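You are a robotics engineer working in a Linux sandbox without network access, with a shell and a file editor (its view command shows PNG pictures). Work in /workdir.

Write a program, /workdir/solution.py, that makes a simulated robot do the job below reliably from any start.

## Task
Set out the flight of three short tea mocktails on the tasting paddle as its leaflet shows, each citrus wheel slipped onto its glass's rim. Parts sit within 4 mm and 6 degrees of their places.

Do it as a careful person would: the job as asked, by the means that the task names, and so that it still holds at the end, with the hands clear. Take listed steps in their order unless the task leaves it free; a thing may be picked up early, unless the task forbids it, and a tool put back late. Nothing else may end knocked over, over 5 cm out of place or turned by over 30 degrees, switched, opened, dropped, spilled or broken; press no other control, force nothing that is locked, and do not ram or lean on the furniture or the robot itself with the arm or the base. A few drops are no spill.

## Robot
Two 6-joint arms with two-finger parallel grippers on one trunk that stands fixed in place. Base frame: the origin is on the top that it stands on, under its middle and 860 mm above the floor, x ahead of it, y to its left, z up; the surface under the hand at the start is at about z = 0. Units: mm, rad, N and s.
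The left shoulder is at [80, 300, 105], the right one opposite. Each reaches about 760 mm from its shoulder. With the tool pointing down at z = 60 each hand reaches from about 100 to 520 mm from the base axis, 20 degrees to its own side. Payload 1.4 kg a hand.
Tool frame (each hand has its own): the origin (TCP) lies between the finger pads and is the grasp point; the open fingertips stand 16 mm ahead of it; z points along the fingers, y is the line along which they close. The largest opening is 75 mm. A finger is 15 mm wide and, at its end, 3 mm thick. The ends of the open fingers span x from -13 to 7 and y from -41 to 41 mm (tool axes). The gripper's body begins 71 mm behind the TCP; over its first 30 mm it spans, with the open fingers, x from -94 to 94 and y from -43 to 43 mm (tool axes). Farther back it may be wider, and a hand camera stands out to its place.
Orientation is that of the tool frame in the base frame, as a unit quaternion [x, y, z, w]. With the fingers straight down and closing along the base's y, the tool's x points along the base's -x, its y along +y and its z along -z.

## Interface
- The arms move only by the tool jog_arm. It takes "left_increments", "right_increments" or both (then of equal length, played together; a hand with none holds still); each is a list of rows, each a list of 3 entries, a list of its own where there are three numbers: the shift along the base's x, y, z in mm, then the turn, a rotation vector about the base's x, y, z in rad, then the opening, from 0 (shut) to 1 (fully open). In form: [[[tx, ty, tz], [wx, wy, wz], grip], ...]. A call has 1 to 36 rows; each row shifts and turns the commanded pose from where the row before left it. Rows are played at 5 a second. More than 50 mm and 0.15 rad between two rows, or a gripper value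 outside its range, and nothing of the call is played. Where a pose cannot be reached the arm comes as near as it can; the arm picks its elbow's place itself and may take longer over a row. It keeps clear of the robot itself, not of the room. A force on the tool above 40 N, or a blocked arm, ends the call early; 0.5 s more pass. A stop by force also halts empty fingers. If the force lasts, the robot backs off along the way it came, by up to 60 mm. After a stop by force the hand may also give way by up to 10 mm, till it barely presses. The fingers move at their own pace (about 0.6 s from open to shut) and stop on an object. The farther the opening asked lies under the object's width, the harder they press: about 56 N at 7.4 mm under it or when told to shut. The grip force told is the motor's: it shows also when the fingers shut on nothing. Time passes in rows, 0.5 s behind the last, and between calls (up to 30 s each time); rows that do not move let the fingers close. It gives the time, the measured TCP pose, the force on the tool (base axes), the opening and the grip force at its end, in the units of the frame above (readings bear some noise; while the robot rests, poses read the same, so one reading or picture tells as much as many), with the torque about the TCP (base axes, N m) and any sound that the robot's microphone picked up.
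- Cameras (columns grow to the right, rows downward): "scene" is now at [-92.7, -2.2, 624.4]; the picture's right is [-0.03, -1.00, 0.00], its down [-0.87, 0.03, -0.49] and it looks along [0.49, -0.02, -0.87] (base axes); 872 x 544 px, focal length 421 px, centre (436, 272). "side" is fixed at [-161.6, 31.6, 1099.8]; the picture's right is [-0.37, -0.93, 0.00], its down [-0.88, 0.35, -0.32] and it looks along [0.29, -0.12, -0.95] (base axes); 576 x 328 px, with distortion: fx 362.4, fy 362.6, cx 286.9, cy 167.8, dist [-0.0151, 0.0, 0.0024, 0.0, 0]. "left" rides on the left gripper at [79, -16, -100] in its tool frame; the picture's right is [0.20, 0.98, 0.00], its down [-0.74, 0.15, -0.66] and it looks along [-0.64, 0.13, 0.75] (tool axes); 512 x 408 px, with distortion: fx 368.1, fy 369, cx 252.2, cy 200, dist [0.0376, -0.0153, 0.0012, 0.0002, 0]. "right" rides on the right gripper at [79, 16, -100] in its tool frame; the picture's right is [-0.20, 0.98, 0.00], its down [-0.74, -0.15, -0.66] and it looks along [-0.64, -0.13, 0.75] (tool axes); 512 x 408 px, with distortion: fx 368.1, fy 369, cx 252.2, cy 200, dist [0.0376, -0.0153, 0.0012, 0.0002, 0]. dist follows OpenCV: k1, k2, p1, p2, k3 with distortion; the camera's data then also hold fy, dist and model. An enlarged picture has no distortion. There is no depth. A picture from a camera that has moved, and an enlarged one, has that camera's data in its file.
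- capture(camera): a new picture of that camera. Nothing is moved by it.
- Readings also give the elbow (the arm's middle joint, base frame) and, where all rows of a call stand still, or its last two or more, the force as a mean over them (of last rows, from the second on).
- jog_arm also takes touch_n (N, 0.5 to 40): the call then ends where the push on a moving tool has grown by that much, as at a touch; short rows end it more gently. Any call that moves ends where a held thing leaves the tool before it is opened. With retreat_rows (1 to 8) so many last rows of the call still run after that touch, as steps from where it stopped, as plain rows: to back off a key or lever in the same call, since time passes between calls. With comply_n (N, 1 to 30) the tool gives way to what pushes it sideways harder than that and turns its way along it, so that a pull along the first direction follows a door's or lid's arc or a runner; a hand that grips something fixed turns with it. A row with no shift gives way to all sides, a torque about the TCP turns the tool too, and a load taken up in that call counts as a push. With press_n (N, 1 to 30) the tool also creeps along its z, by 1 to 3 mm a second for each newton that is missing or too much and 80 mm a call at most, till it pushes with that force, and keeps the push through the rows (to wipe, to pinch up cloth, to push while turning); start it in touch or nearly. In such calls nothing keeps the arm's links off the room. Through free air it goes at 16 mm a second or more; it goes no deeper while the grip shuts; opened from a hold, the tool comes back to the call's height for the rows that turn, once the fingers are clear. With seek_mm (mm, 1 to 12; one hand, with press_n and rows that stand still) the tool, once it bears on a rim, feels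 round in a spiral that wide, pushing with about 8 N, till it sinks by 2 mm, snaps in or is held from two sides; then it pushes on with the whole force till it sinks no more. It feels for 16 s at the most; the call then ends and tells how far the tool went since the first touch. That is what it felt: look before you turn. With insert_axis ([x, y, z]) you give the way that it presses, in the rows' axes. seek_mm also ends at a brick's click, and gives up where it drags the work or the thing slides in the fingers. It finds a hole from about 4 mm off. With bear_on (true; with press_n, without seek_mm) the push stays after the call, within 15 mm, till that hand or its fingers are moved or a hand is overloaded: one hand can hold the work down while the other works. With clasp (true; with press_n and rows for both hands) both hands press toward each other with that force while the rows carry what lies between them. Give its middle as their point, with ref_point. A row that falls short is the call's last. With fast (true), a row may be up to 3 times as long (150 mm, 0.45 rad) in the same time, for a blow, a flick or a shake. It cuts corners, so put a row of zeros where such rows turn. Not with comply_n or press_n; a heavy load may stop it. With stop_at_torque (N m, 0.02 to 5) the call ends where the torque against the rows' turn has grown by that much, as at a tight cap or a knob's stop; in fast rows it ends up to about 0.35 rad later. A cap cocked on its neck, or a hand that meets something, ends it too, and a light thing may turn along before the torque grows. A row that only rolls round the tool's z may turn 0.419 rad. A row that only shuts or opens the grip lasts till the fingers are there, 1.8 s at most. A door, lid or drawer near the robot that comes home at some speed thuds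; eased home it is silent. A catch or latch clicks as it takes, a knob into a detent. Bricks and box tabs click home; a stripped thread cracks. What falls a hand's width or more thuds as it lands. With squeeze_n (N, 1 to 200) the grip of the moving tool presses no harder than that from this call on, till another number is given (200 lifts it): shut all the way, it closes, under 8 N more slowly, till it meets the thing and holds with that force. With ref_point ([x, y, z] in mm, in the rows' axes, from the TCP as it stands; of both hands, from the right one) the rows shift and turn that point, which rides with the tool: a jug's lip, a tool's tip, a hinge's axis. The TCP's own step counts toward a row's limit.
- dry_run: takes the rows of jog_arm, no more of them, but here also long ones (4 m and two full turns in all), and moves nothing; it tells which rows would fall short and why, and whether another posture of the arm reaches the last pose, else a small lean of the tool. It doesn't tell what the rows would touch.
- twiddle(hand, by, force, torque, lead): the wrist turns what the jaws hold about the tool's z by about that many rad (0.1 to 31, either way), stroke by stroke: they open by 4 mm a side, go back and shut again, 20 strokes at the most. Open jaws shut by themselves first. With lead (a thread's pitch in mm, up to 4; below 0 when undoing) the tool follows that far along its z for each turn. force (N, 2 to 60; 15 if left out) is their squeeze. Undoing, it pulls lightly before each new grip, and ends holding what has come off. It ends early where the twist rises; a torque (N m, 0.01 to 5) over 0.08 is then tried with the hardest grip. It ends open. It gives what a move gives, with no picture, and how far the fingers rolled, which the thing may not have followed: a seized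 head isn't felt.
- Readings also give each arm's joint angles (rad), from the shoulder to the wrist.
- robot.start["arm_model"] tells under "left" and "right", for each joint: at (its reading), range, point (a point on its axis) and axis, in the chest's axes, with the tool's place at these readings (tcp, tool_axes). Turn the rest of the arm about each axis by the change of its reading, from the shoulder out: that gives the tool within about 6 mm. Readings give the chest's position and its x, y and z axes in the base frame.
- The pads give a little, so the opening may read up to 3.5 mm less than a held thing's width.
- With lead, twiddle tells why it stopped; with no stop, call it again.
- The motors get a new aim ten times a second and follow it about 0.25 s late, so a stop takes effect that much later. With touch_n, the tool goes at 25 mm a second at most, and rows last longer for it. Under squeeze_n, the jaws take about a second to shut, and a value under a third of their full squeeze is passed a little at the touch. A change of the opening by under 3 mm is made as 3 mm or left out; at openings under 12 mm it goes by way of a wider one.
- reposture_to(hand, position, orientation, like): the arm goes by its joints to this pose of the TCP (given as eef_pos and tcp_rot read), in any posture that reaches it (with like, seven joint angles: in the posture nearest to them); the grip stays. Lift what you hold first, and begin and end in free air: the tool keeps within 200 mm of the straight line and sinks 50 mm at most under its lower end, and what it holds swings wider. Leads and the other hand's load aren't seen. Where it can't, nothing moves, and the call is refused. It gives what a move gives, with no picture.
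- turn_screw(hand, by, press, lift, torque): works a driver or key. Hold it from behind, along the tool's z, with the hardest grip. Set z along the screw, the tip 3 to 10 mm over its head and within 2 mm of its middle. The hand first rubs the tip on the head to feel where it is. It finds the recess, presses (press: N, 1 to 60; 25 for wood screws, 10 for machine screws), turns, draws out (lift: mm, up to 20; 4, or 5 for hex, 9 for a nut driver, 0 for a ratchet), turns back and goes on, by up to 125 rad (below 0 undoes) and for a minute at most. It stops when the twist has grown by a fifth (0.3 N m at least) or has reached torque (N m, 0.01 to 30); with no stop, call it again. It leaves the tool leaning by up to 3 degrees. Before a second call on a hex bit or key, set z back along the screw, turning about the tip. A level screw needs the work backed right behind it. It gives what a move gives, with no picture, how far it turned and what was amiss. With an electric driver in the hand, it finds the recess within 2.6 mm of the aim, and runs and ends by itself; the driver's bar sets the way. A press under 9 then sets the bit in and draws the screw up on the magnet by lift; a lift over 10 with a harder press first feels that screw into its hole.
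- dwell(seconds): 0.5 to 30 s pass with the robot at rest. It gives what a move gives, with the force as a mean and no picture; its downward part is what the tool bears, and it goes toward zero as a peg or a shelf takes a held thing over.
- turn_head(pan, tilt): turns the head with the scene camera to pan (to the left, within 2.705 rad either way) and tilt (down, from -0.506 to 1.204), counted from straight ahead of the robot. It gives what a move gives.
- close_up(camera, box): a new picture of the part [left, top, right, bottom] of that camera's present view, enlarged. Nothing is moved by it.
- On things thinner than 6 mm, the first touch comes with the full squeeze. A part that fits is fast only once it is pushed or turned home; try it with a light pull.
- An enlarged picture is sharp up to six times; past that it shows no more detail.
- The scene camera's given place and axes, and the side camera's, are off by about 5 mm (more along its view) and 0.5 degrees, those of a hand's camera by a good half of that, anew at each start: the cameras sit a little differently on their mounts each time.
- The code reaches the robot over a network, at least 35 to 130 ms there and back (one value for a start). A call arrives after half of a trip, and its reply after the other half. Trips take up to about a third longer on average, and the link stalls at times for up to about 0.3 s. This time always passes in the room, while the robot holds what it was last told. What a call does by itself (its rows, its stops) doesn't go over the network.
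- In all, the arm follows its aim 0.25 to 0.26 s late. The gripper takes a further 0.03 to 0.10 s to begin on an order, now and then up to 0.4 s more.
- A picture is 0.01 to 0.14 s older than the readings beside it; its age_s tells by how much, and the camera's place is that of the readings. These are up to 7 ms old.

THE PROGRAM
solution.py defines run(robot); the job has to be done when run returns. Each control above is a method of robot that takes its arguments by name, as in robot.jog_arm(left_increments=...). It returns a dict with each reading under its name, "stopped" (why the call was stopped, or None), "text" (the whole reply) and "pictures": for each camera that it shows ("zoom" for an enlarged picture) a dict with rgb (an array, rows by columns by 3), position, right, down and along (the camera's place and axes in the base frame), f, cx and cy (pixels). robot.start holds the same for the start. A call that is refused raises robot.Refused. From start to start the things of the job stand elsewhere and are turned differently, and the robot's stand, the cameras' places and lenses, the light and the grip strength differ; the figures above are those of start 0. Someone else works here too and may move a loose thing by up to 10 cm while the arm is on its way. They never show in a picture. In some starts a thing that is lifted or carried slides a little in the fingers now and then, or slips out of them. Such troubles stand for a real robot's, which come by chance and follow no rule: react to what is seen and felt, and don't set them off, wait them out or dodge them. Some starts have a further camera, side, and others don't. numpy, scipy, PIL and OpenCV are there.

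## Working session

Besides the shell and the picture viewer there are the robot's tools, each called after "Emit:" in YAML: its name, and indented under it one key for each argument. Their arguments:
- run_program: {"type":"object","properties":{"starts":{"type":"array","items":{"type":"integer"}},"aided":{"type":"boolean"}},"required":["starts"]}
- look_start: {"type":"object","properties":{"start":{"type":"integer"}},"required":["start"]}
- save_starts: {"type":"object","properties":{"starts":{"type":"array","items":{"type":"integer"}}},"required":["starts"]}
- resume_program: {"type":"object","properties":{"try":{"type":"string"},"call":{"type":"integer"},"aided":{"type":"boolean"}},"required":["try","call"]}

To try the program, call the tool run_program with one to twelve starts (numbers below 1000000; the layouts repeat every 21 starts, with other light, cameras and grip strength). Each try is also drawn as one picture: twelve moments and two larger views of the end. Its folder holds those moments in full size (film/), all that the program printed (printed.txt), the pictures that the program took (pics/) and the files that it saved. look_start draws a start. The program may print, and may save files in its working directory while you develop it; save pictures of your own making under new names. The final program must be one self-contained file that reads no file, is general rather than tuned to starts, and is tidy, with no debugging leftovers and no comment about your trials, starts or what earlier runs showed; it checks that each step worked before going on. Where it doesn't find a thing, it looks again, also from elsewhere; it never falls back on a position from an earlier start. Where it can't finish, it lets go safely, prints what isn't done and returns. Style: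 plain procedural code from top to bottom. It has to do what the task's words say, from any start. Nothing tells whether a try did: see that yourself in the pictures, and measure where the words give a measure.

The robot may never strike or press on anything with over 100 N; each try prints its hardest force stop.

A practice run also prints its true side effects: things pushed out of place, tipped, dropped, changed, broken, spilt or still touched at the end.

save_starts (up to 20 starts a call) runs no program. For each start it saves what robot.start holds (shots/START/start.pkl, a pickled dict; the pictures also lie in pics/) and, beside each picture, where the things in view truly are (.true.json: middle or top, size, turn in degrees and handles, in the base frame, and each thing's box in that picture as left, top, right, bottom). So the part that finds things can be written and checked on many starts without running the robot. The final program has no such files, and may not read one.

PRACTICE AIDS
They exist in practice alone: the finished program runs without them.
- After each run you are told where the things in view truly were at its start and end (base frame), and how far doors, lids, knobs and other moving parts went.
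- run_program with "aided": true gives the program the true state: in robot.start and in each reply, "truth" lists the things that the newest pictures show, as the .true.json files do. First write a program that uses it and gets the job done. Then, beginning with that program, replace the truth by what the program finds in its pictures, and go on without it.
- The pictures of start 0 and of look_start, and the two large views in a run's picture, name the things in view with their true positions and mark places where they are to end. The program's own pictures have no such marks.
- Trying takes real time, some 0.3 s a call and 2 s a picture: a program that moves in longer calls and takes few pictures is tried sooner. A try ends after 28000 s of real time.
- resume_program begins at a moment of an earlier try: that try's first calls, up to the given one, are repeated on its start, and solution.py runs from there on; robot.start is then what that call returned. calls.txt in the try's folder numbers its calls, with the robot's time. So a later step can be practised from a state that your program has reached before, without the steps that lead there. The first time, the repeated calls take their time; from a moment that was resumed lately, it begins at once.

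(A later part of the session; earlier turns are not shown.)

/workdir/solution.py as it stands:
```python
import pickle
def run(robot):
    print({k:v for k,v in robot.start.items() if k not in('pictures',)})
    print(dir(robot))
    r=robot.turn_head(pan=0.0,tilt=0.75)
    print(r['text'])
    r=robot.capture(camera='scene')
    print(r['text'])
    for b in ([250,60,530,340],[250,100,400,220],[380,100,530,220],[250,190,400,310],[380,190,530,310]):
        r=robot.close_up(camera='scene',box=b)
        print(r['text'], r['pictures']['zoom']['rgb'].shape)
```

View /workdir/tmp/m0.png

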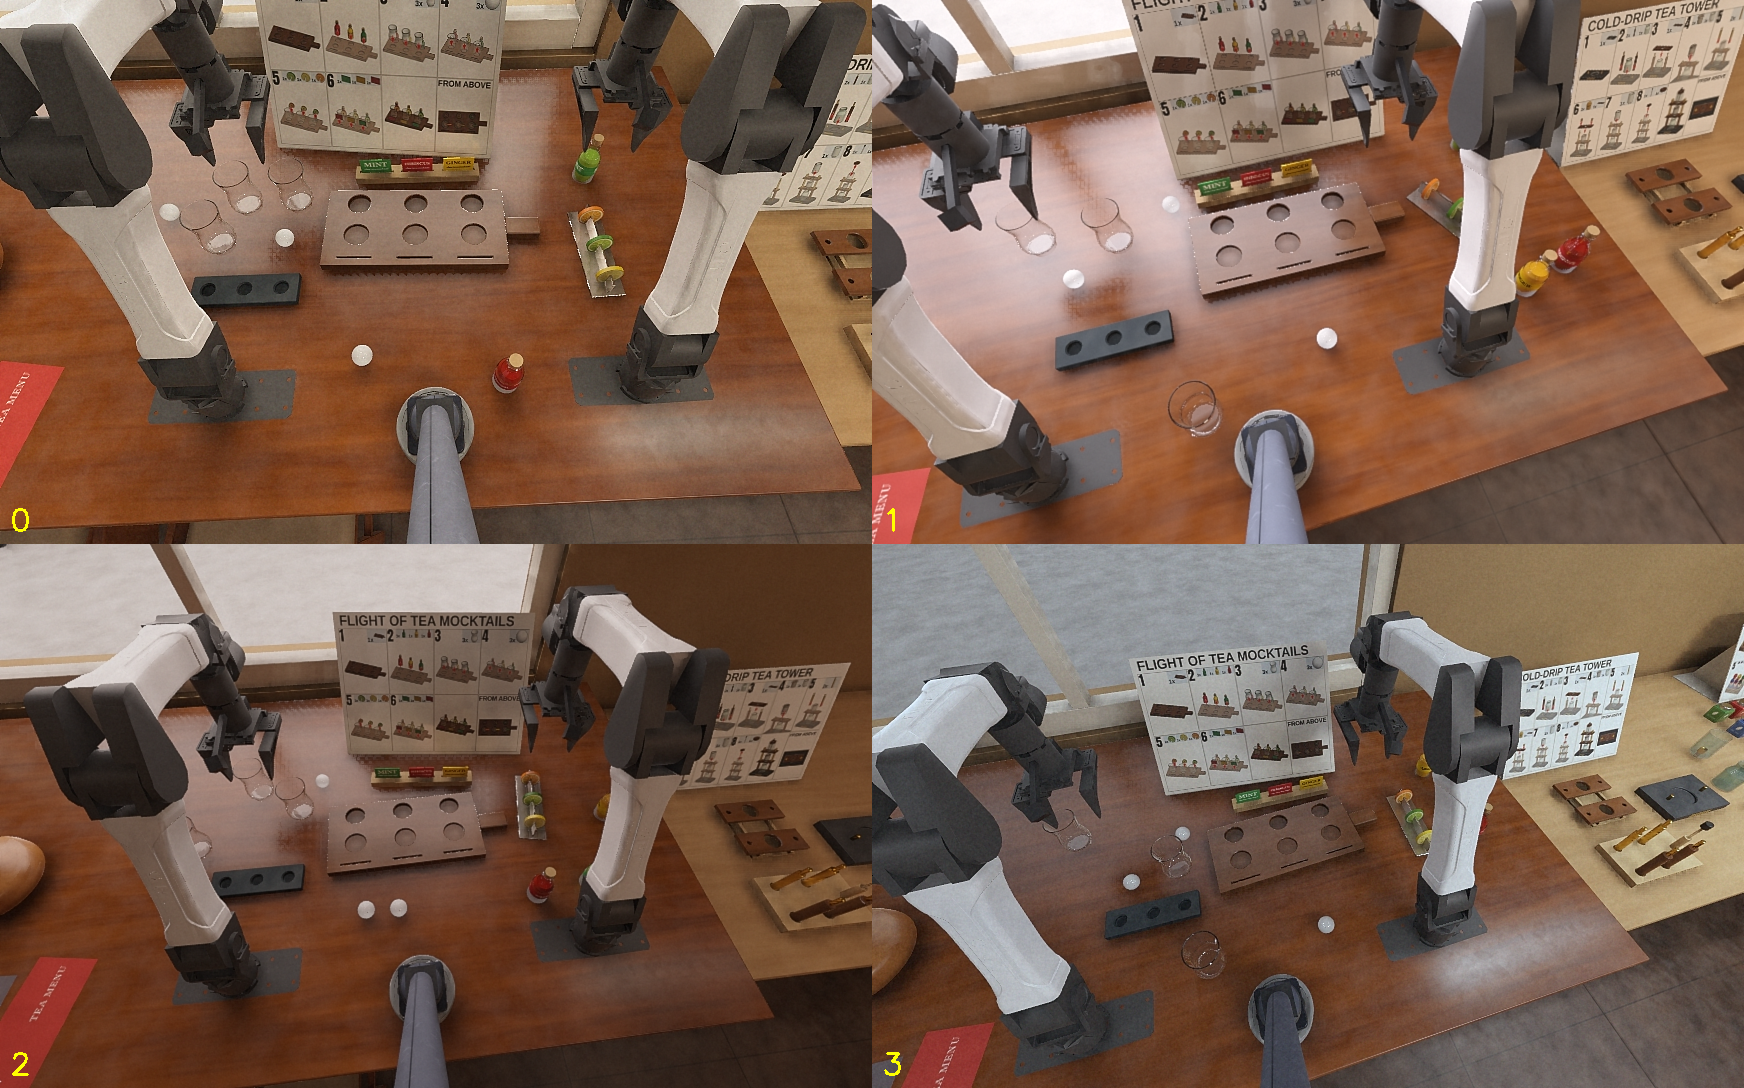

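View /workdir/tmp/m1.png

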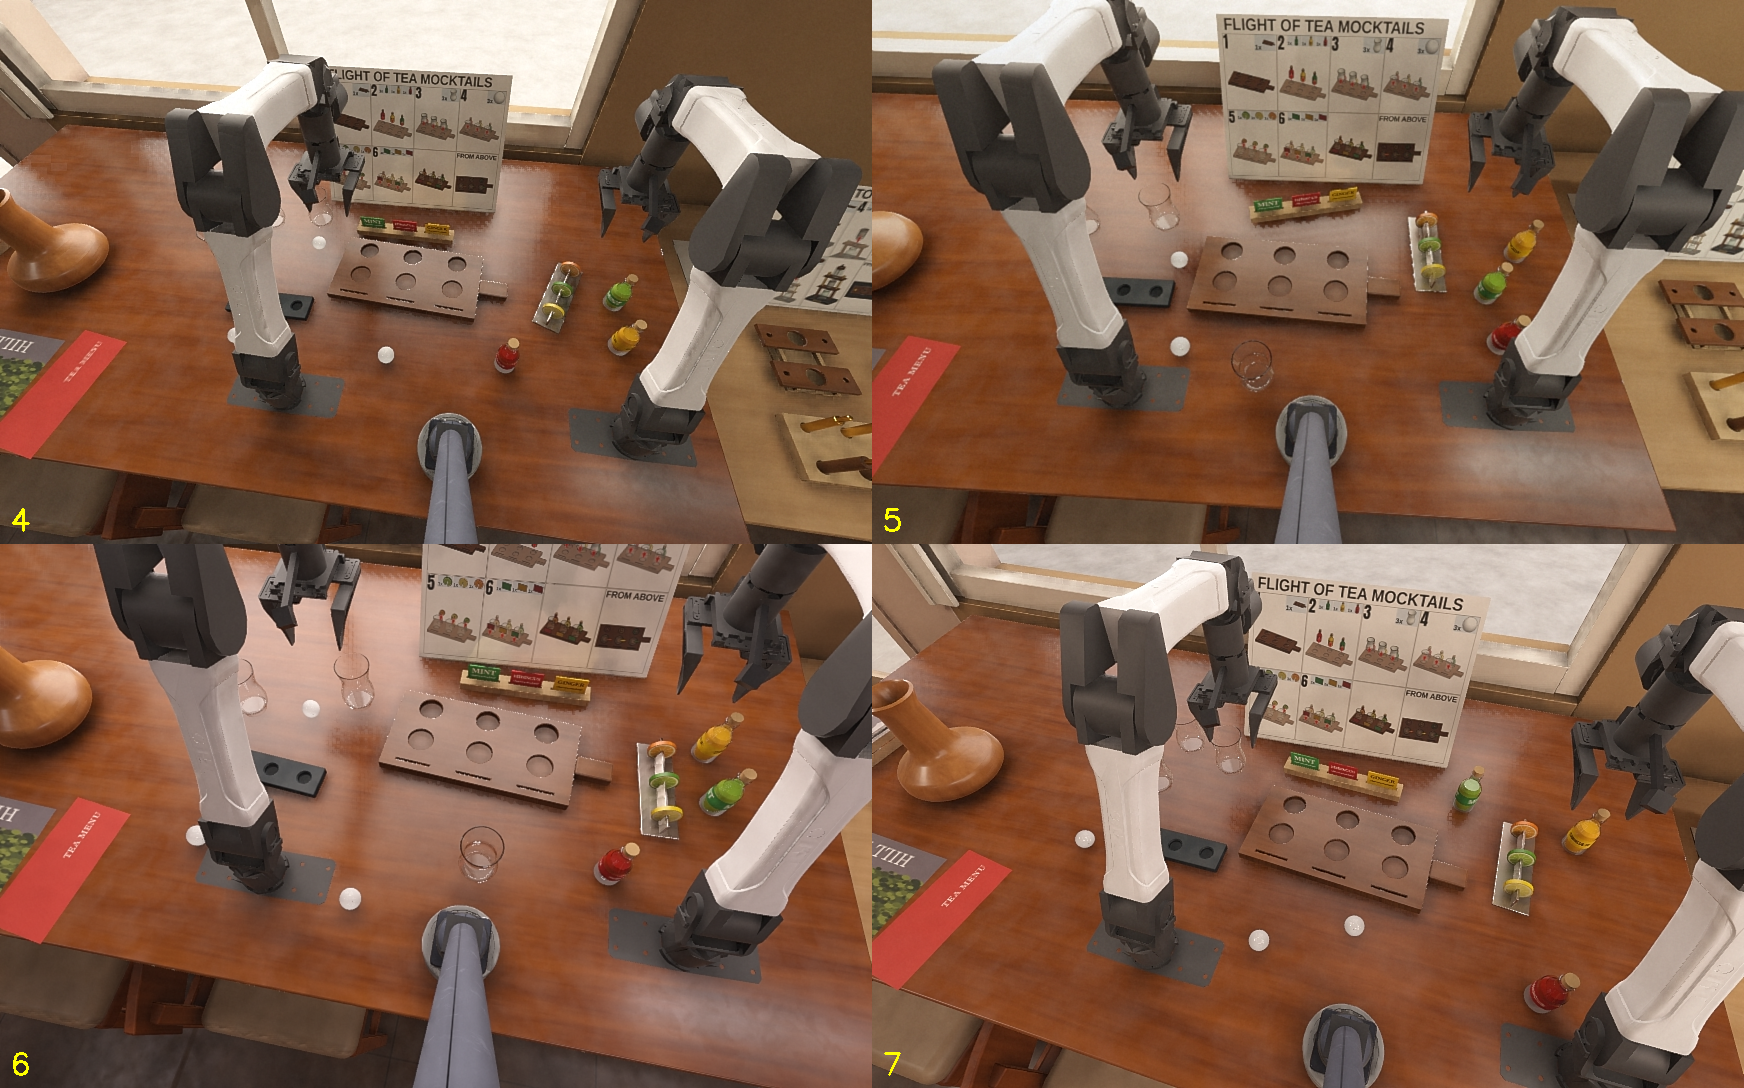

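View /workdir/tmp/m2.png

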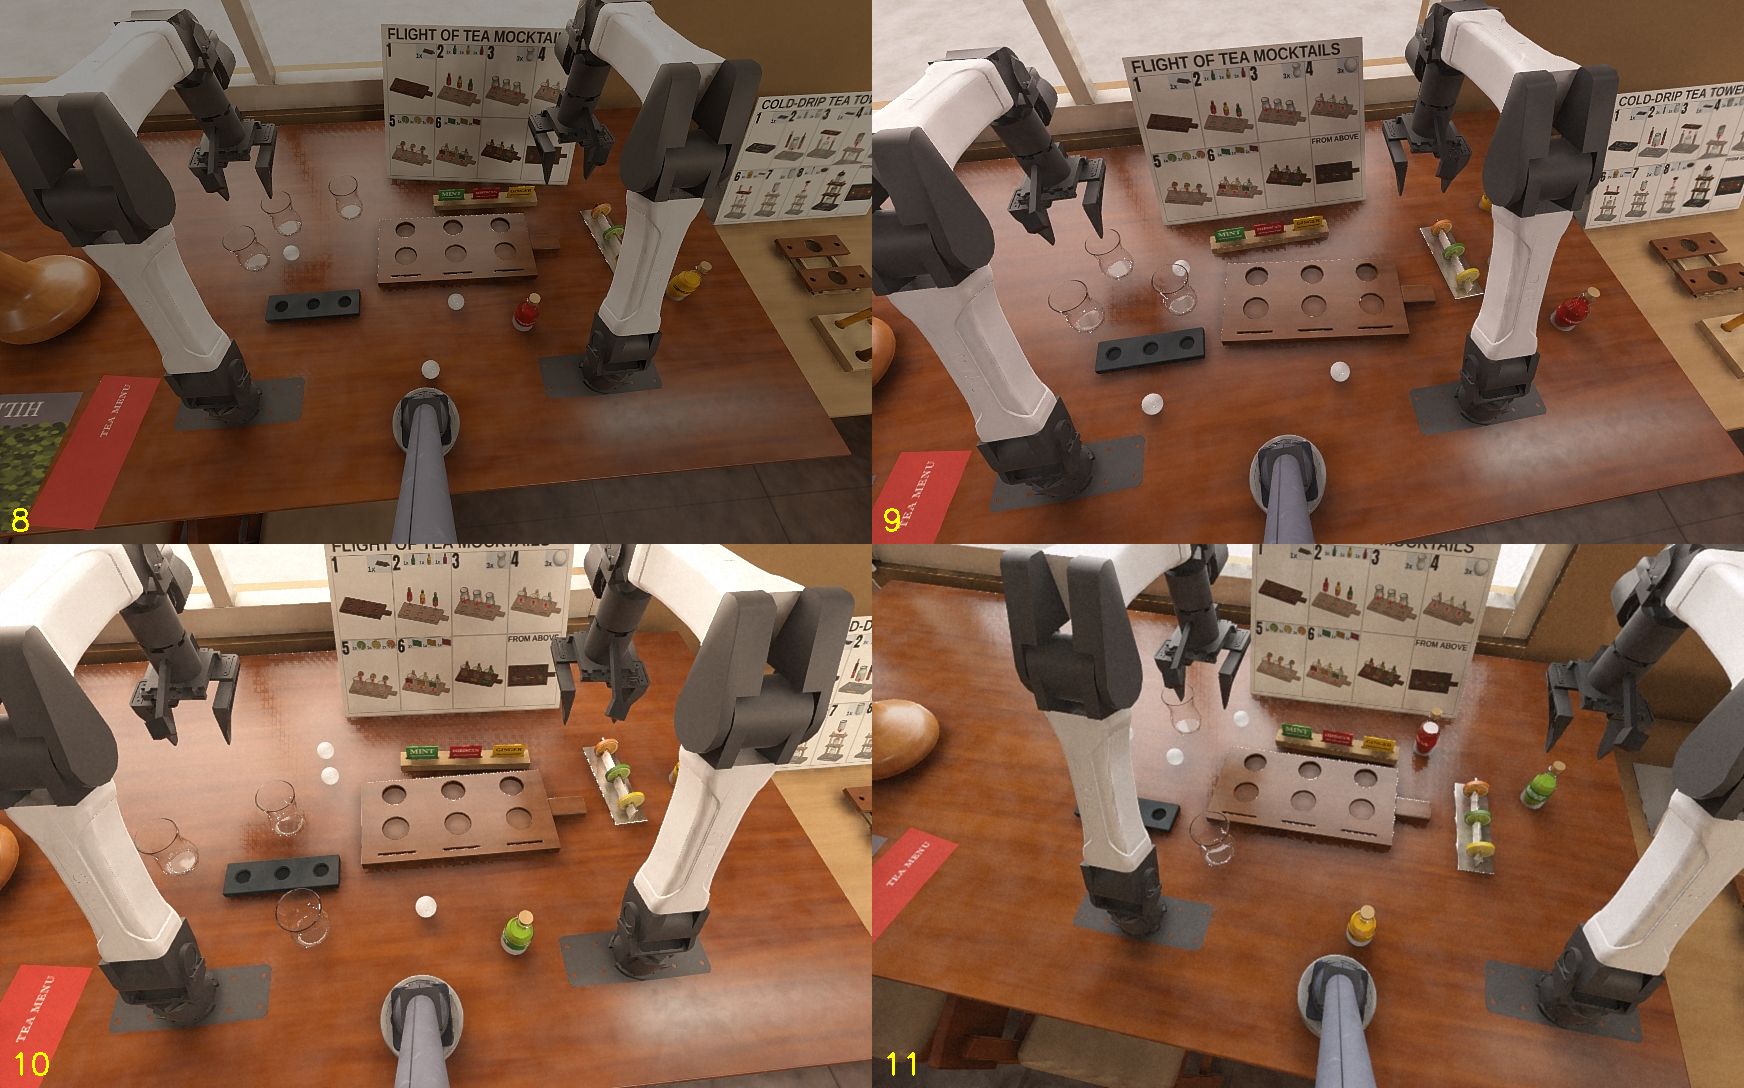

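View /workdir/tmp/m3.png

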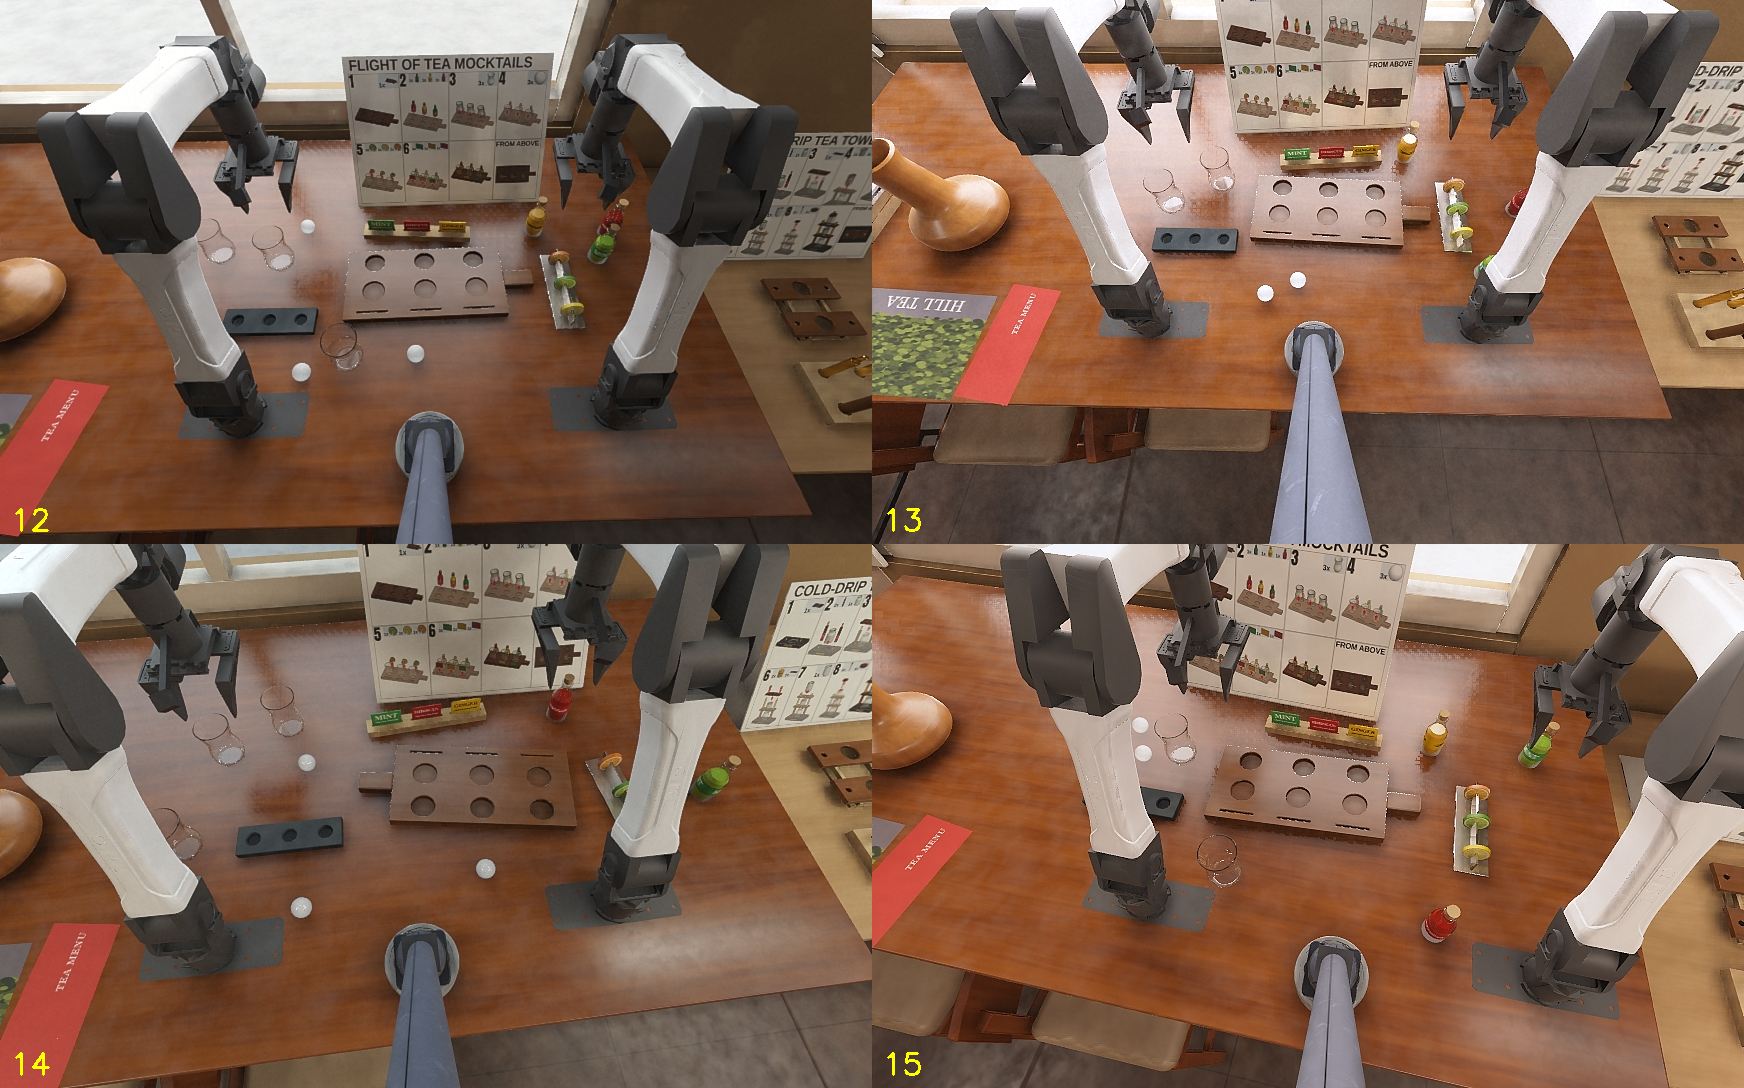

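```bash
cd /workdir; cat > tmp/t.py <<'E'
import json,glob
for s in range(20):
    T={}
    for f in glob.glob(f'shots/{s}/pics/*.true.json'):
        for t in json.load(open(f))['things']:
            T[(t['name'],tuple(t['centre']))]=t
    L=sorted(T.values(),key=lambda t:t['name'].split()[-1]+t['name'])
    print(s,len(L),' '.join('%s%s(%d,%d%s)'%(t['name'].split()[-1][:2],t['name'][:2] if t['name'].split()[-1] in('card','wheel','flask') else '',*t['centre'][:2],',%d'%t['yaw'] if t['name'].split()[-1] in('card','wheel','paddle') else '') for t in L))
E
python3 tmp/t.py
```

```text
0 16 ba(319,243) ba(382,454) ba(107,103) cagr(460,91,-90) care(460,15,-90) caye(459,-61,-90) flgr(446,-297) flre(66,-104) flye(268,-449) gl(400,229) gl(317,351) gl(398,318) pa(332,-9,-92) whle(219,-285,-88) whli(277,-283,-88) whor(335,-280,-88)
1 16 ba(346,250) ba(456,80) ba(136,-112) cagr(461,-3,-89) care(462,-79,-89) caye(463,-155,-89) flgr(459,-491) flre(160,-533) flye(139,-449) gl(404,177) gl(435,304) gl(72,83) pa(336,-129,-90) whle(247,-423,-64) whli(299,-398,-64) whor(352,-373,-64)
2 16 ba(455,188) ba(141,31) ba(144,89) cagr(450,39,-95) care(443,-37,-95) caye(437,-112,-95) flgr(157,-335) flre(146,-229) flye(309,-420) gl(378,226) gl(304,420) gl(441,319) pa(306,-19,-88) whle(289,-257,-100) whli(346,-267,-100) whor(403,-278,-100)
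3 16 ba(392,130) ba(301,235) ba(116,-110) cagr(446,-25,-90) care(446,-101,-90) caye(447,-177,-90) flgr(326,-469) flre(231,-486) flye(431,-468) gl(106,100) gl(309,144) gl(431,346) pa(319,-110,-86) whle(235,-370,-91) whli(293,-371,-91) whor(351,-373,-91)
4 16 ba(147,429) ba(144,133) ba(390,342) cagr(454,227,-91) care(452,151,-91) caye(451,75,-91) flgr(319,-310) flre(161,-88) flye(222,-306) gl(340,538) gl(446,472) gl(466,358) pa(325,94,-94) whle(269,-178,-112) whli(323,-200,-112) whor(376,-222,-112)
5 16 ba(293,260) ba(125,221) ba(164,394) cagr(421,105,-77) care(438,31,-77) caye(456,-43,-77) flgr(255,-303) flre(162,-309) flye(347,-375) gl(385,305) gl(362,459) gl(84,89) pa(263,37,-93) whle(284,-206,-90) whli(342,-206,-90) whor(400,-206,-90)
6 16 ba(38,162) ba(352,317) ba(92,415) cagr(469,32,-90) care(469,-44,-90) caye(468,-120,-90) flgr(288,-357) flre(146,-196) flye(385,-351) gl(119,-8) gl(347,422) gl(392,241) pa(327,-15,-95) whle(244,-274,-89) whli(302,-273,-89) whor(360,-272,-89)
7 16 ba(167,19) ba(193,499) ba(107,150) cagr(456,180,-93) care(452,104,-93) caye(448,28,-93) flgr(456,-125) flre(138,-249) flye(417,-316) gl(343,436) gl(425,321) gl(457,419) pa(304,45,-94) whle(290,-213,-95) whli(347,-218,-95) whor(405,-224,-95)
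8 16 ba(86,-13) ba(343,249) ba(208,-70) cagr(458,-87,-91) care(456,-163,-91) caye(454,-239,-91) flgr(355,-528) flre(164,-189) flye(201,-494) gl(447,134) gl(331,316) gl(413,262) pa(331,-111,-91) whle(274,-414,-83) whli(331,-407,-83) whor(389,-399,-83)
9 16 ba(377,147) ba(136,-100) ba(132,187) cagr(429,53,-88) care(431,-23,-88) caye(434,-99,-88) flgr(301,-441) flre(168,-499) flye(444,-484) gl(303,145) gl(296,299) gl(398,259) pa(272,-112,-97) whle(267,-358,-87) whli(325,-355,-87) whor(383,-352,-87)
10 16 ba(151,-17) ba(464,138) ba(405,128) cagr(429,-34,-94) care(424,-110,-94) caye(419,-185,-94) flgr(94,-137) flre(241,-464) flye(349,-483) gl(133,145) gl(261,350) gl(315,192) pa(305,-110,-90) whle(297,-366,-87) whli(354,-363,-87) whor(412,-360,-87)
11 16 ba(346,354) ba(461,261) ba(382,466) cagr(436,145,-91) care(435,69,-91) caye(435,-7,-91) flgr(389,-286) flre(469,-93) flye(97,-20) gl(354,541) gl(178,217) gl(428,358) pa(316,75,-89) whle(255,-187,-87) whli(313,-184,-87) whor(371,-181,-87)
12 16 ba(450,262) ba(154,23) ba(125,217) cagr(438,99,-93) care(434,23,-93) caye(430,-53,-93) flgr(367,-356) flre(432,-393) flye(442,-233) gl(150,141) gl(380,426) gl(360,300) pa(304,-24,-88) whle(229,-265,-90) whli(287,-264,-90) whor(345,-264,-90)
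13 16 ba(138,32) ba(110,93) cagr(431,43,-86) care(437,-33,-86) caye(442,-109,-86) flgr(162,-332) flre(312,-425) flye(454,-201) gl(367,204) gl(215,395) gl(310,305) pa(298,-55,-93) ra(295,-291) whle(237,-290,-91) whli(295,-291,-91) whor(353,-292,-91)
14 16 ba(101,171) ba(129,-113) ba(367,171) cagr(440,22,-85) care(447,-54,-85) caye(453,-130,-85) flgr(231,-516) flre(436,-309) flye(302,-496) gl(224,359) gl(403,310) gl(456,204) pa(289,-104,81) whle(181,-377,-83) whli(238,-370,-83) whor(296,-363,-83)
15 16 ba(322,535) ba(385,448) ba(321,414) cagr(445,167,-91) care(444,91,-91) caye(442,15,-91) flgr(462,-304) flre(100,-143) flye(453,-119) gl(122,190) gl(452,525) gl(337,342) pa(302,78,-87) whle(230,-197,-91) whli(288,-197,-91) whor(346,-198,-91)
16 16 ba(360,234) ba(188,-27) ba(456,60) cagr(447,-49,-89) care(449,-125,-89) caye(451,-201,-89) flgr(191,-174) flre(270,-485) flye(402,-460) gl(442,278) gl(99,32) gl(349,156) pa(321,-106,-93) whle(345,-373,-90) whli(403,-373,-90) whor(461,-373,-90)
17 16 ba(168,294) ba(383,384) ba(445,176) cagr(459,58,-90) care(459,-18,-90) caye(459,-94,-90) flgr(232,-391) flre(408,-427) flye(418,-196) gl(264,445) gl(313,263) gl(149,94) pa(289,-25,-88) whle(258,-281,-94) whli(316,-285,-94) whor(374,-289,-94)
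18 16 ba(234,516) ba(133,372) ba(174,131) cagr(451,200,-85) care(458,124,-85) caye(464,48,-85) flgr(103,12) flre(445,-203) flye(235,-337) gl(330,412) gl(314,525) gl(96,146) pa(320,74,-94) whle(198,-195,-84) whli(256,-189,-84) whor(314,-183,-84)
19 16 ba(367,316) ba(118,79) ba(111,135) cagr(469,238,-101) care(454,163,-101) caye(440,89,-101) flgr(279,-335) flre(441,-327) flye(282,-264) gl(346,548) gl(144,484) gl(339,426) pa(315,88,-91) whle(209,-162,-82) whli(266,-154,-82) whor(324,-146,-82)
```

Emit:
look_start:
  start: 14

```text
t: 0.0
left_eef_pos: [399.5, 296.1, 130.1]
left_tcp_rot: [-0.003, 1.0, -0.005, 0.003]
left_ft_force: [-0.1, -0.1, -0.1]
left_torque: [-0.04, 0.01, 0.02]
left_width: 75.1
left_grasp_force: 0.0
left_joint angles: [0.005, 0.433, 0.0, 1.274, 1.428, 1.56, 0.012]
left_elbow: [191.0, 299.0, 344.8]
right_eef_pos: [399.5, -296.8, 130.6]
right_tcp_rot: [0.004, 1.0, 0.003, 0.004]
right_ft_force: [-0.4, -0.1, 0.1]
right_torque: [-0.02, -0.04, 0.0]
right_width: 75.1
right_grasp_force: 0.0
right_joint angles: [0.005, 0.435, 0.0, 1.269, 1.431, 1.564, 0.01]
right_elbow: [190.9, -299.2, 344.0]
chest position: [-0.1, 0.0, 105.0]
chest axes: [[1.0, 0.0, 0.0], [0.0, 1.0, 0.0], [0.0, 0.0, 1.0]]
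head pan, tilt: [-0.124, 1.07]
pictures: runs/003_start14/pics/000_scene.png, runs/003_start14/pics/000_right.png, runs/003_start14/pics/000_left.png, runs/003_start14/pics/000_side.png
```

View /workdir/tmp/m4.png

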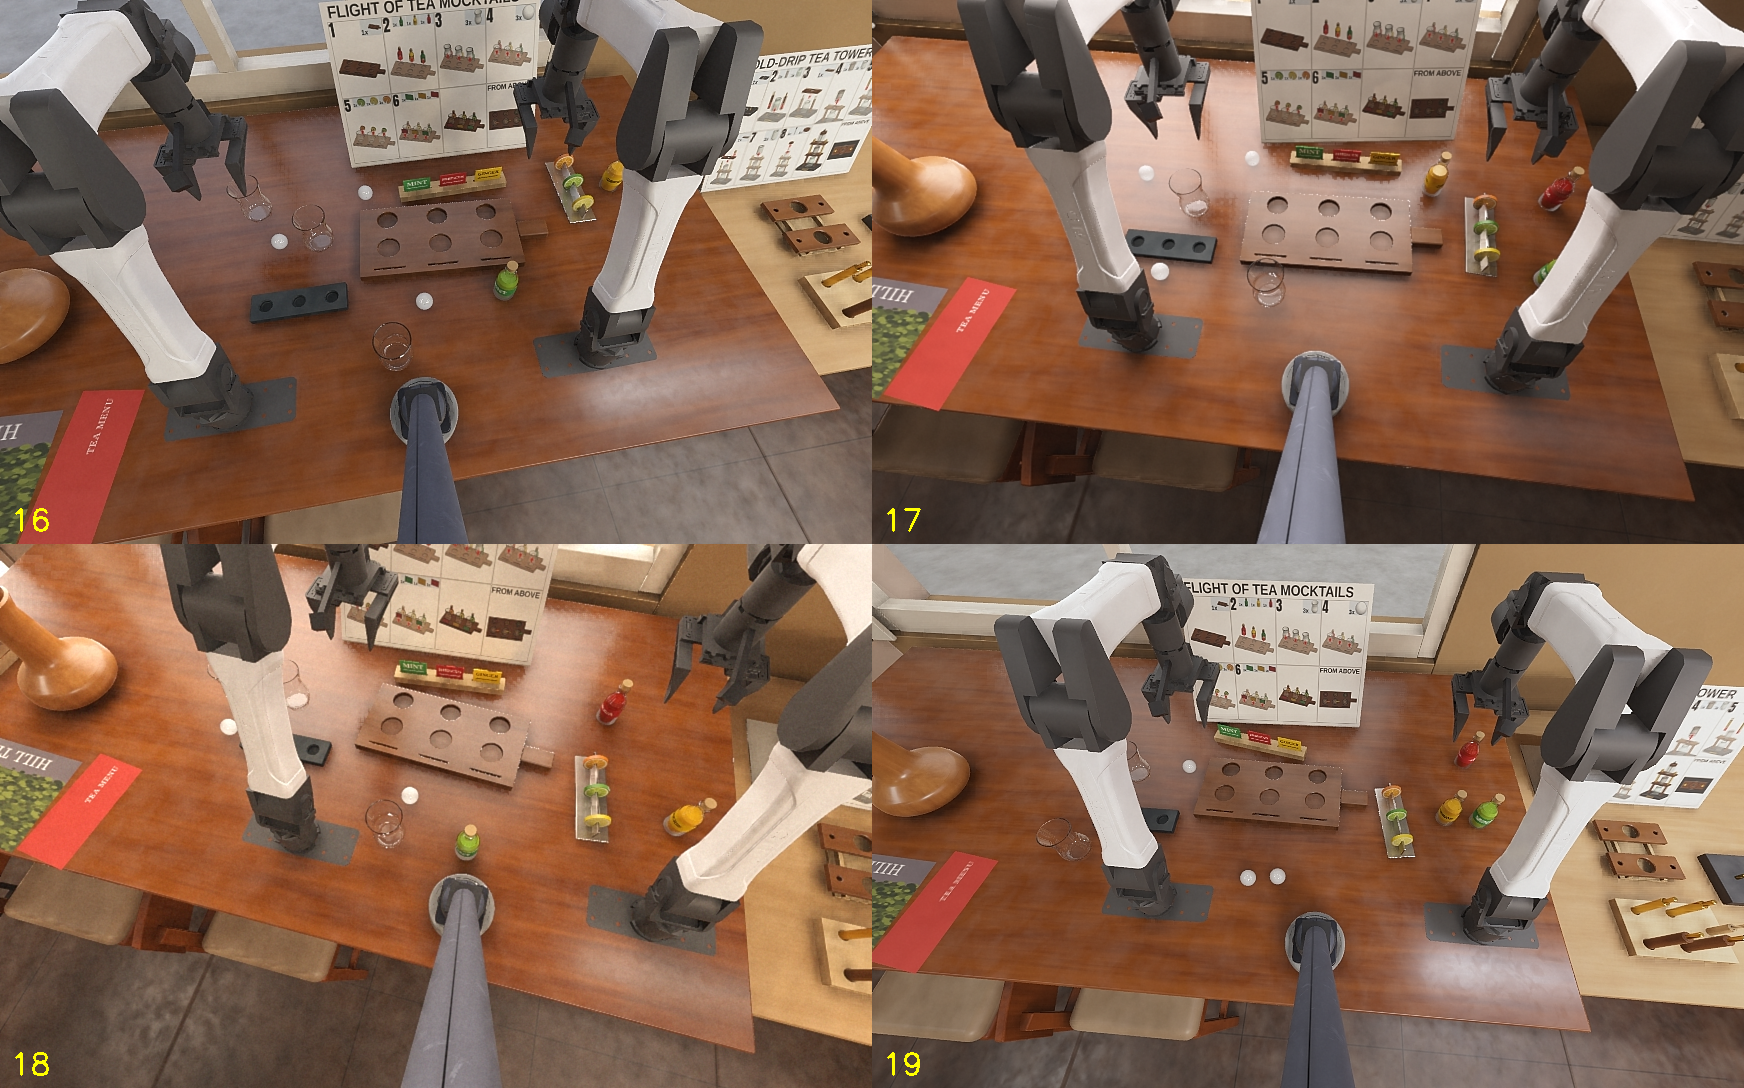

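View /workdir/runs/003_start14/pics/000_scene.png

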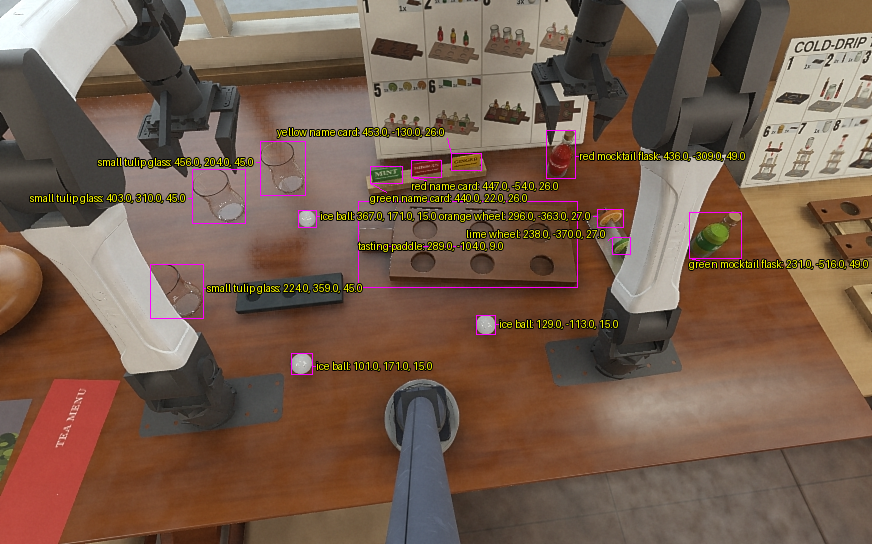

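```bash
cd /workdir; grep -h -o '{"name": "[a-z ]*ra[a-z]*"[^}]*}' shots/13/pics/*.true.json | head; cat shots/13/pics/*.true.json | grep -o '"name": "[a-z ]*"' | sort | uniq -c; python3 -c "
import pickle
for s in range(20):
    d=pickle.load(open(f'shots/{s}/start.pkl','rb'))
    print(s,{k:(v['rgb'].shape[:2],v['f'],v['cx'],v['cy']) for k,v in d['pictures'].items() if k!='scene'}, d['pictures']['left']['position'],d['pictures']['side']['position'])
print({k:v for k,v in d['pictures']['left'].items() if k!='rgb'})
"; cat runs/002_start0/pics/004_zoom.json; cat runs/002_start0/calls.txt; pip list 2>/dev/null
```

```text
{"name": "garnish rail", "centre": [295.0, -291.0, 16.0], "size": [170.0, 56.0, 31.0], "yaw": -1.0, "tilt": 0, "foot_top_z": [0.0, 31.0]}
{"name": "garnish rail", "centre": [295.0, -291.0, 16.0], "size": [170.0, 56.0, 31.0], "yaw": -1.0, "tilt": 0, "foot_top_z": [0.0, 31.0], "box": [198, -9, 302, 21]}
{"name": "garnish rail", "centre": [295.0, -291.0, 16.0], "size": [170.0, 56.0, 31.0], "yaw": -1.0, "tilt": 0, "foot_top_z": [0.0, 31.0], "box": [563, 177, 600, 252]}
{"name": "garnish rail", "centre": [295.0, -291.0, 16.0], "size": [170.0, 56.0, 31.0], "yaw": -1.0, "tilt": 0, "foot_top_z": [0.0, 31.0], "box": [336, 101, 368, 148]}
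      4 "name": "garnish rail"
      4 "name": "green mocktail flask"
      4 "name": "green name card"
      8 "name": "ice ball"
      4 "name": "lemon wheel"
      4 "name": "lime wheel"
      4 "name": "orange wheel"
      4 "name": "red mocktail flask"
      4 "name": "red name card"
     12 "name": "small tulip glass"
      4 "name": "tasting paddle"
      4 "name": "yellow mocktail flask"
      4 "name": "yellow name card"
0 {'right': ((408, 512), 368.1, 252.2, 200.0), 'left': ((408, 512), 368.1, 252.2, 200.0), 'side': ((328, 576), 362.4, 286.9, 167.8)} [319.8 280.  226.9] [-161.6   31.6 1099.8]
1 {'right': ((408, 512), 368.1, 252.2, 200.0), 'left': ((408, 512), 368.1, 252.2, 200.0), 'side': ((328, 576), 335.5, 286.9, 167.8)} [319.3 280.9 229.8] [ 307.9 -335.9 1128.6]
2 {'right': ((408, 512), 368.1, 252.2, 200.0), 'left': ((408, 512), 368.1, 252.2, 200.0), 'side': ((328, 576), 353.5, 286.9, 167.8)} [321.  280.3 216.4] [  67.1  183.2 1076.4]
3 {'right': ((408, 512), 368.1, 252.2, 200.0), 'left': ((408, 512), 368.1, 252.2, 200.0), 'side': ((328, 576), 404.3, 286.9, 167.8)} [320.  281.1 225.3] [ -23.7 -375.1 1091.2]
4 {'right': ((408, 512), 368.1, 252.2, 200.0), 'left': ((408, 512), 368.1, 252.2, 200.0), 'side': ((328, 576), 440.9, 286.9, 167.8)} [319.6 280.7 223.9] [ -33.3  499.  1411.2]
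5 {'right': ((408, 512), 368.1, 252.2, 200.0), 'left': ((408, 512), 368.1, 252.2, 200.0), 'side': ((328, 576), 440.9, 286.9, 167.8)} [320.3 279.7 230.1] [-245.9  239.9 1375.1]
6 {'right': ((408, 512), 368.1, 252.2, 200.0), 'left': ((408, 512), 368.1, 252.2, 200.0), 'side': ((328, 576), 273.4, 286.9, 167.8)} [320.1 280.9 230. ] [  52.6  249.2 1051.5]
7 {'right': ((408, 512), 368.1, 252.2, 200.0), 'left': ((408, 512), 368.1, 252.2, 200.0), 'side': ((328, 576), 440.9, 286.9, 167.8)} [320.4 281.3 217.5] [ -64.2   87.7 1435.8]
8 {'right': ((408, 512), 368.1, 252.2, 200.0), 'left': ((408, 512), 368.1, 252.2, 200.0), 'side': ((328, 576), 440.9, 286.9, 167.8)} [319.9 279.6 234.1] [-138.5 -395.4 1356. ]
9 {'right': ((408, 512), 368.1, 252.2, 200.0), 'left': ((408, 512), 368.1, 252.2, 200.0), 'side': ((328, 576), 303.4, 286.9, 167.8)} [321. 281. 215.] [ 256.9 -364.3 1071.2]
10 {'right': ((408, 512), 368.1, 252.2, 200.0), 'left': ((408, 512), 368.1, 252.2, 200.0), 'side': ((328, 576), 440.9, 286.9, 167.8)} [320.9 280.7 236.7] [ 376.8 -304.8 1422.2]
11 {'right': ((408, 512), 368.1, 252.2, 200.0), 'left': ((408, 512), 368.1, 252.2, 200.0), 'side': ((328, 576), 402.7, 286.9, 167.8)} [319.6 280.4 221.4] [ -63.8  379.3 1057.4]
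12 {'right': ((408, 512), 368.1, 252.2, 200.0), 'left': ((408, 512), 368.1, 252.2, 200.0), 'side': ((328, 576), 310.0, 286.9, 167.8)} [320.9 280.6 232.4] [  21.1  249.8 1079.5]
13 {'right': ((408, 512), 368.1, 252.2, 200.0), 'left': ((408, 512), 368.1, 252.2, 200.0), 'side': ((328, 576), 322.8, 286.9, 167.8)} [320.2 280.  212.2] [ -41.9   77.4 1051.5]
14 {'right': ((408, 512), 368.1, 252.2, 200.0), 'left': ((408, 512), 368.1, 252.2, 200.0), 'side': ((328, 576), 440.9, 286.9, 167.8)} [319.8 279.8 230.3] [ 374.  -373.4 1421.2]
15 {'right': ((408, 512), 368.1, 252.2, 200.0), 'left': ((408, 512), 368.1, 252.2, 200.0), 'side': ((328, 576), 440.9, 286.9, 167.8)} [320.4 280.3 222.9] [-125.3  444.2 1363.4]
16 {'right': ((408, 512), 368.1, 252.2, 200.0), 'left': ((408, 512), 368.1, 252.2, 200.0), 'side': ((328, 576), 384.5, 286.9, 167.8)} [319.5 280.3 230. ] [  86.2 -373.6 1020.7]
17 {'right': ((408, 512), 368.1, 252.2, 200.0), 'left': ((408, 512), 368.1, 252.2, 200.0), 'side': ((328, 576), 440.9, 286.9, 167.8)} [320.6 280.5 218.4] [ -41.7  116.8 1044.4]
18 {'right': ((408, 512), 368.1, 252.2, 200.0), 'left': ((408, 512), 368.1, 252.2, 200.0), 'side': ((328, 576), 440.9, 286.9, 167.8)} [320.  281.4 230.6] [-131.   455.6 1402.7]
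19 {'right': ((408, 512), 368.1, 252.2, 200.0), 'left': ((408, 512), 368.1, 252.2, 200.0), 'side': ((328, 576), 383.2, 286.9, 167.8)} [319.9 281.2 231.8] [-152.1   27.2 1081.9]
{'position': array([319.9, 281.2, 231.8]), 'right': array([-0.2104,  0.9776, -0.0104]), 'down': array([0.7308, 0.1642, 0.6625]), 'along': array([ 0.6493,  0.1318, -0.749 ]), 'f': 368.1, 'cx': 252.2, 'cy': 200.0, 'fy': 369.0, 'dist': array([ 0.0376, -0.0153,  0.0012,  0.0002,  0.    ]), 'model': 'radial', 'age_s': 0.037}
{"position": [-74.5, -0.0, 648.6], "right": [-0.0009, -1.0, 0.0], "down": [-0.681, 0.0006, -0.7323], "along": [0.7323, -0.0007, -0.681], "f": 1909.0, "cx": 939.2, "cy": 779.7, "age_s": 0.04}1 1.3 s turn_head
2 1.5 s capture
3 1.6 s close_up
4 1.8 s close_up
5 1.9 s close_up
6 2.1 s close_up
7 2.3 s close_up
```

```bash
cd /workdir; mkdir -p dev; cat > dev/kin.py <<'E'
import numpy as np, cv2, pickle, time
from scipy.spatial.transform import Rotation as Rot
def rv(v): return cv2.Rodrigues(np.asarray(v,float))[0]
def vr(R): return Rot.from_matrix(R).as_rotvec()
def unit(v):
    v=np.asarray(v,float); return v/np.linalg.norm(v)
JI=[0,1,3,4,5,6]
class Arm:
    def __init__(s,start,h):
        m=start['arm_model'][h]; c=np.array(start['chest position'])
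        s.at=np.array(m['at'])[JI]; s.rng=np.array(m['range'])[JI]
        s.pt=np.array(m['point'])[JI]+c; s.ax=np.array([unit(m['axis'][i]) for i in JI])
        s.tcp=np.array(m['tcp'])+c; s.R=Rot.from_matrix(np.array(m['tool_axes']).T).as_matrix()
    def fk(s,q):
        R=np.eye(3); t=np.zeros(3); P=[];A=[]
        for i in range(6):
            P.append(R@s.pt[i]+t); A.append(R@s.ax[i])
            Ri=rv(s.ax[i]*(q[i]-s.at[i]))
            t=t+R@(s.pt[i]-Ri@s.pt[i]); R=R@Ri
        return R@s.tcp+t,R@s.R,np.array(P),np.array(A)
    def ik(s,p,R,q=None,m=0.0):
        if q is None:
            q=s.at.copy(); az=np.arctan2(p[1]-s.pt[0][1],p[0]-s.pt[0][0]); q[0]=az*s.ax[0][2]
            hd=np.arctan2(-R[0,1],R[1,1]); q[5]=((hd-az+np.pi)%(2*np.pi)-np.pi)*np.sign(s.ax[5][2])
        for it in range(40):
            q=np.clip(q,s.rng[:,0]+m,s.rng[:,1]-m)
            pp,RR,P,A=s.fk(q)
            e=np.r_[p-pp,200*vr(R@RR.T)]
            if np.linalg.norm(e)<.05: return q,True
            J=np.vstack([np.cross(A,pp-P).T,200*A.T])
            d=np.linalg.solve(J.T@J+np.eye(6)*9,J.T@e); q=q+d*min(1,.5/np.abs(d).max())
        return q,False
DOWN=np.diag([-1.,1,-1])
def ori(head,tilt=0,side=0):
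    "head: direction the camera looks (deg), tilt: fingers lean forward"
    return rv([0,0,np.radians(head)])@rv([np.radians(side),0,0])@rv([0,-np.radians(tilt),0])@DOWN
E
cat > tmp/w.py <<'E'
import sys; sys.path.insert(0,'dev')
from kin import *
d=pickle.load(open('shots/0/start.pkl','rb'))
a=Arm(d,'right')
print(a.fk(a.at)[:2])
for tilt in(-30,-15,0,10,20,30,45,60):
    print('tilt',tilt,end=': ')
    for z in(20,60,100,130,160,200,250):
        ok=[r for r in range(0,760,10) if a.ik(np.array([60+r,-300,z]),ori(0,tilt),m=.03)[1]]
        print(z,(ok[0],ok[-1]) if ok else None,end=' ')
    print()
E
python3 tmp/w.py
cat > dev/exp1.py <<'E'
def pose(r,h): return np.array(r[h+'_eef_pos']),Rot.from_quat(r[h+'_tcp_rot']).as_matrix()
def run(robot):
    r=robot.start
    cmd={h:pose(r,h) for h in('left','right')}
    def go(h,p,R,g):
        p0,R0=cmd[h]; dp=np.array(p)-p0; w=vr(R@R0.T)
        n=int(max(np.linalg.norm(dp)/25,np.linalg.norm(w)/.12))+1
        r=robot.jog_arm(**{h+'_increments':[[list(dp/n),list(w/n),g]]*n})
        cmd[h]=(np.array(p,float),R); pm,Rm=pose(r,h)
        print(h,r['t'],r['stopped'],'err',(pm-p).round(1),np.degrees(vr(Rm@R.T)).round(1),r[h+'_ft_force'],r[h+'_joint angles'],list(r.get('pictures',{})))
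        return r
    def zoom(p,half=110):
        c=robot.capture(camera='scene')['pictures']['scene']
        v=np.array(p)-c['position']; z=v@c['along']; u=c['cx']+c['f']*(v@c['right'])/z; w=c['cy']+c['f']*(v@c['down'])/z
        hh=half*c['f']/z
        robot.close_up(camera='scene',box=[int(u-1.6*hh),int(w-hh),int(u+1.6*hh),int(w+hh)])
    r=go('right',[350,-300,160],ori(0,5),1); print(r['text'])
    for i in range(3): go('right',[350,-300,160],ori(0,5),1)
    go('right',[250,-50,160],ori(50,5),1)
    go('right',[250,-50,160],ori(0,0),1); zoom([250,-50,210])
    go('right',[250,-50,160],ori(90,0),1); zoom([250,-50,210])
    go('right',[250,0,260],ori(90,90),1); zoom([250,-50,260])
    go('right',[250,0,260],ori(90,90),0); go('right',[250,0,260],ori(90,90),0);zoom([250,-50,260])
    R=ori(90,90)@rv([0,0,1.0]); go('right',[250,0,260],R,0);zoom([250,-50,260])
    R=ori(90,90)@rv([0,0,-.75]); go('right',[250,0,260],R,0);zoom([250,-50,260])
    robot.capture(camera='right')
    R=ori(90,90)@rv([0,0,-.75]); go('right',[250,0,260],R,1);go('right',[250,0,260],R,1);zoom([250,-50,260])
E
cat dev/kin.py dev/exp1.py > solution.py
```

```text
(array([ 399.5, -296.3,  130.5]), array([[-0.99995467,  0.00702159,  0.00643137],
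       [ 0.00707824,  0.99993598,  0.00882774],
       [-0.00636898,  0.00887286, -0.99994035]]))
tilt -30: 20 (0, 280) 60 (0, 230) 100 None 130 None 160 None 200 None 250 None 
tilt -15: 20 (0, 370) 60 (0, 340) 100 (60, 280) 130 None 160 None 200 None 250 None 
tilt 0: 20 (0, 460) 60 (10, 440) 100 (50, 400) 130 (90, 360) 160 (150, 300) 200 None 250 None 
tilt 10: 20 (10, 500) 60 (20, 490) 100 (40, 470) 130 (70, 440) 160 (100, 410) 200 (180, 330) 250 None 
tilt 20: 20 (20, 550) 60 (30, 530) 100 (40, 520) 130 (60, 500) 160 (80, 480) 200 (120, 440) 250 (240, 320) 
tilt 30: 20 (60, 590) 60 (40, 580) 100 (40, 560) 130 (50, 550) 160 (70, 530) 200 (90, 500) 250 (140, 450) 
tilt 45: 20 (130, 660) 60 (110, 650) 100 (80, 630) 130 (40, 620) 160 (50, 600) 200 (60, 580) 250 (80, 540) 
tilt 60: 20 (270, 710) 60 (180, 700) 100 (160, 690) 130 (140, 680) 160 (110, 670) 200 (40, 650) 250 (40, 620) 
```

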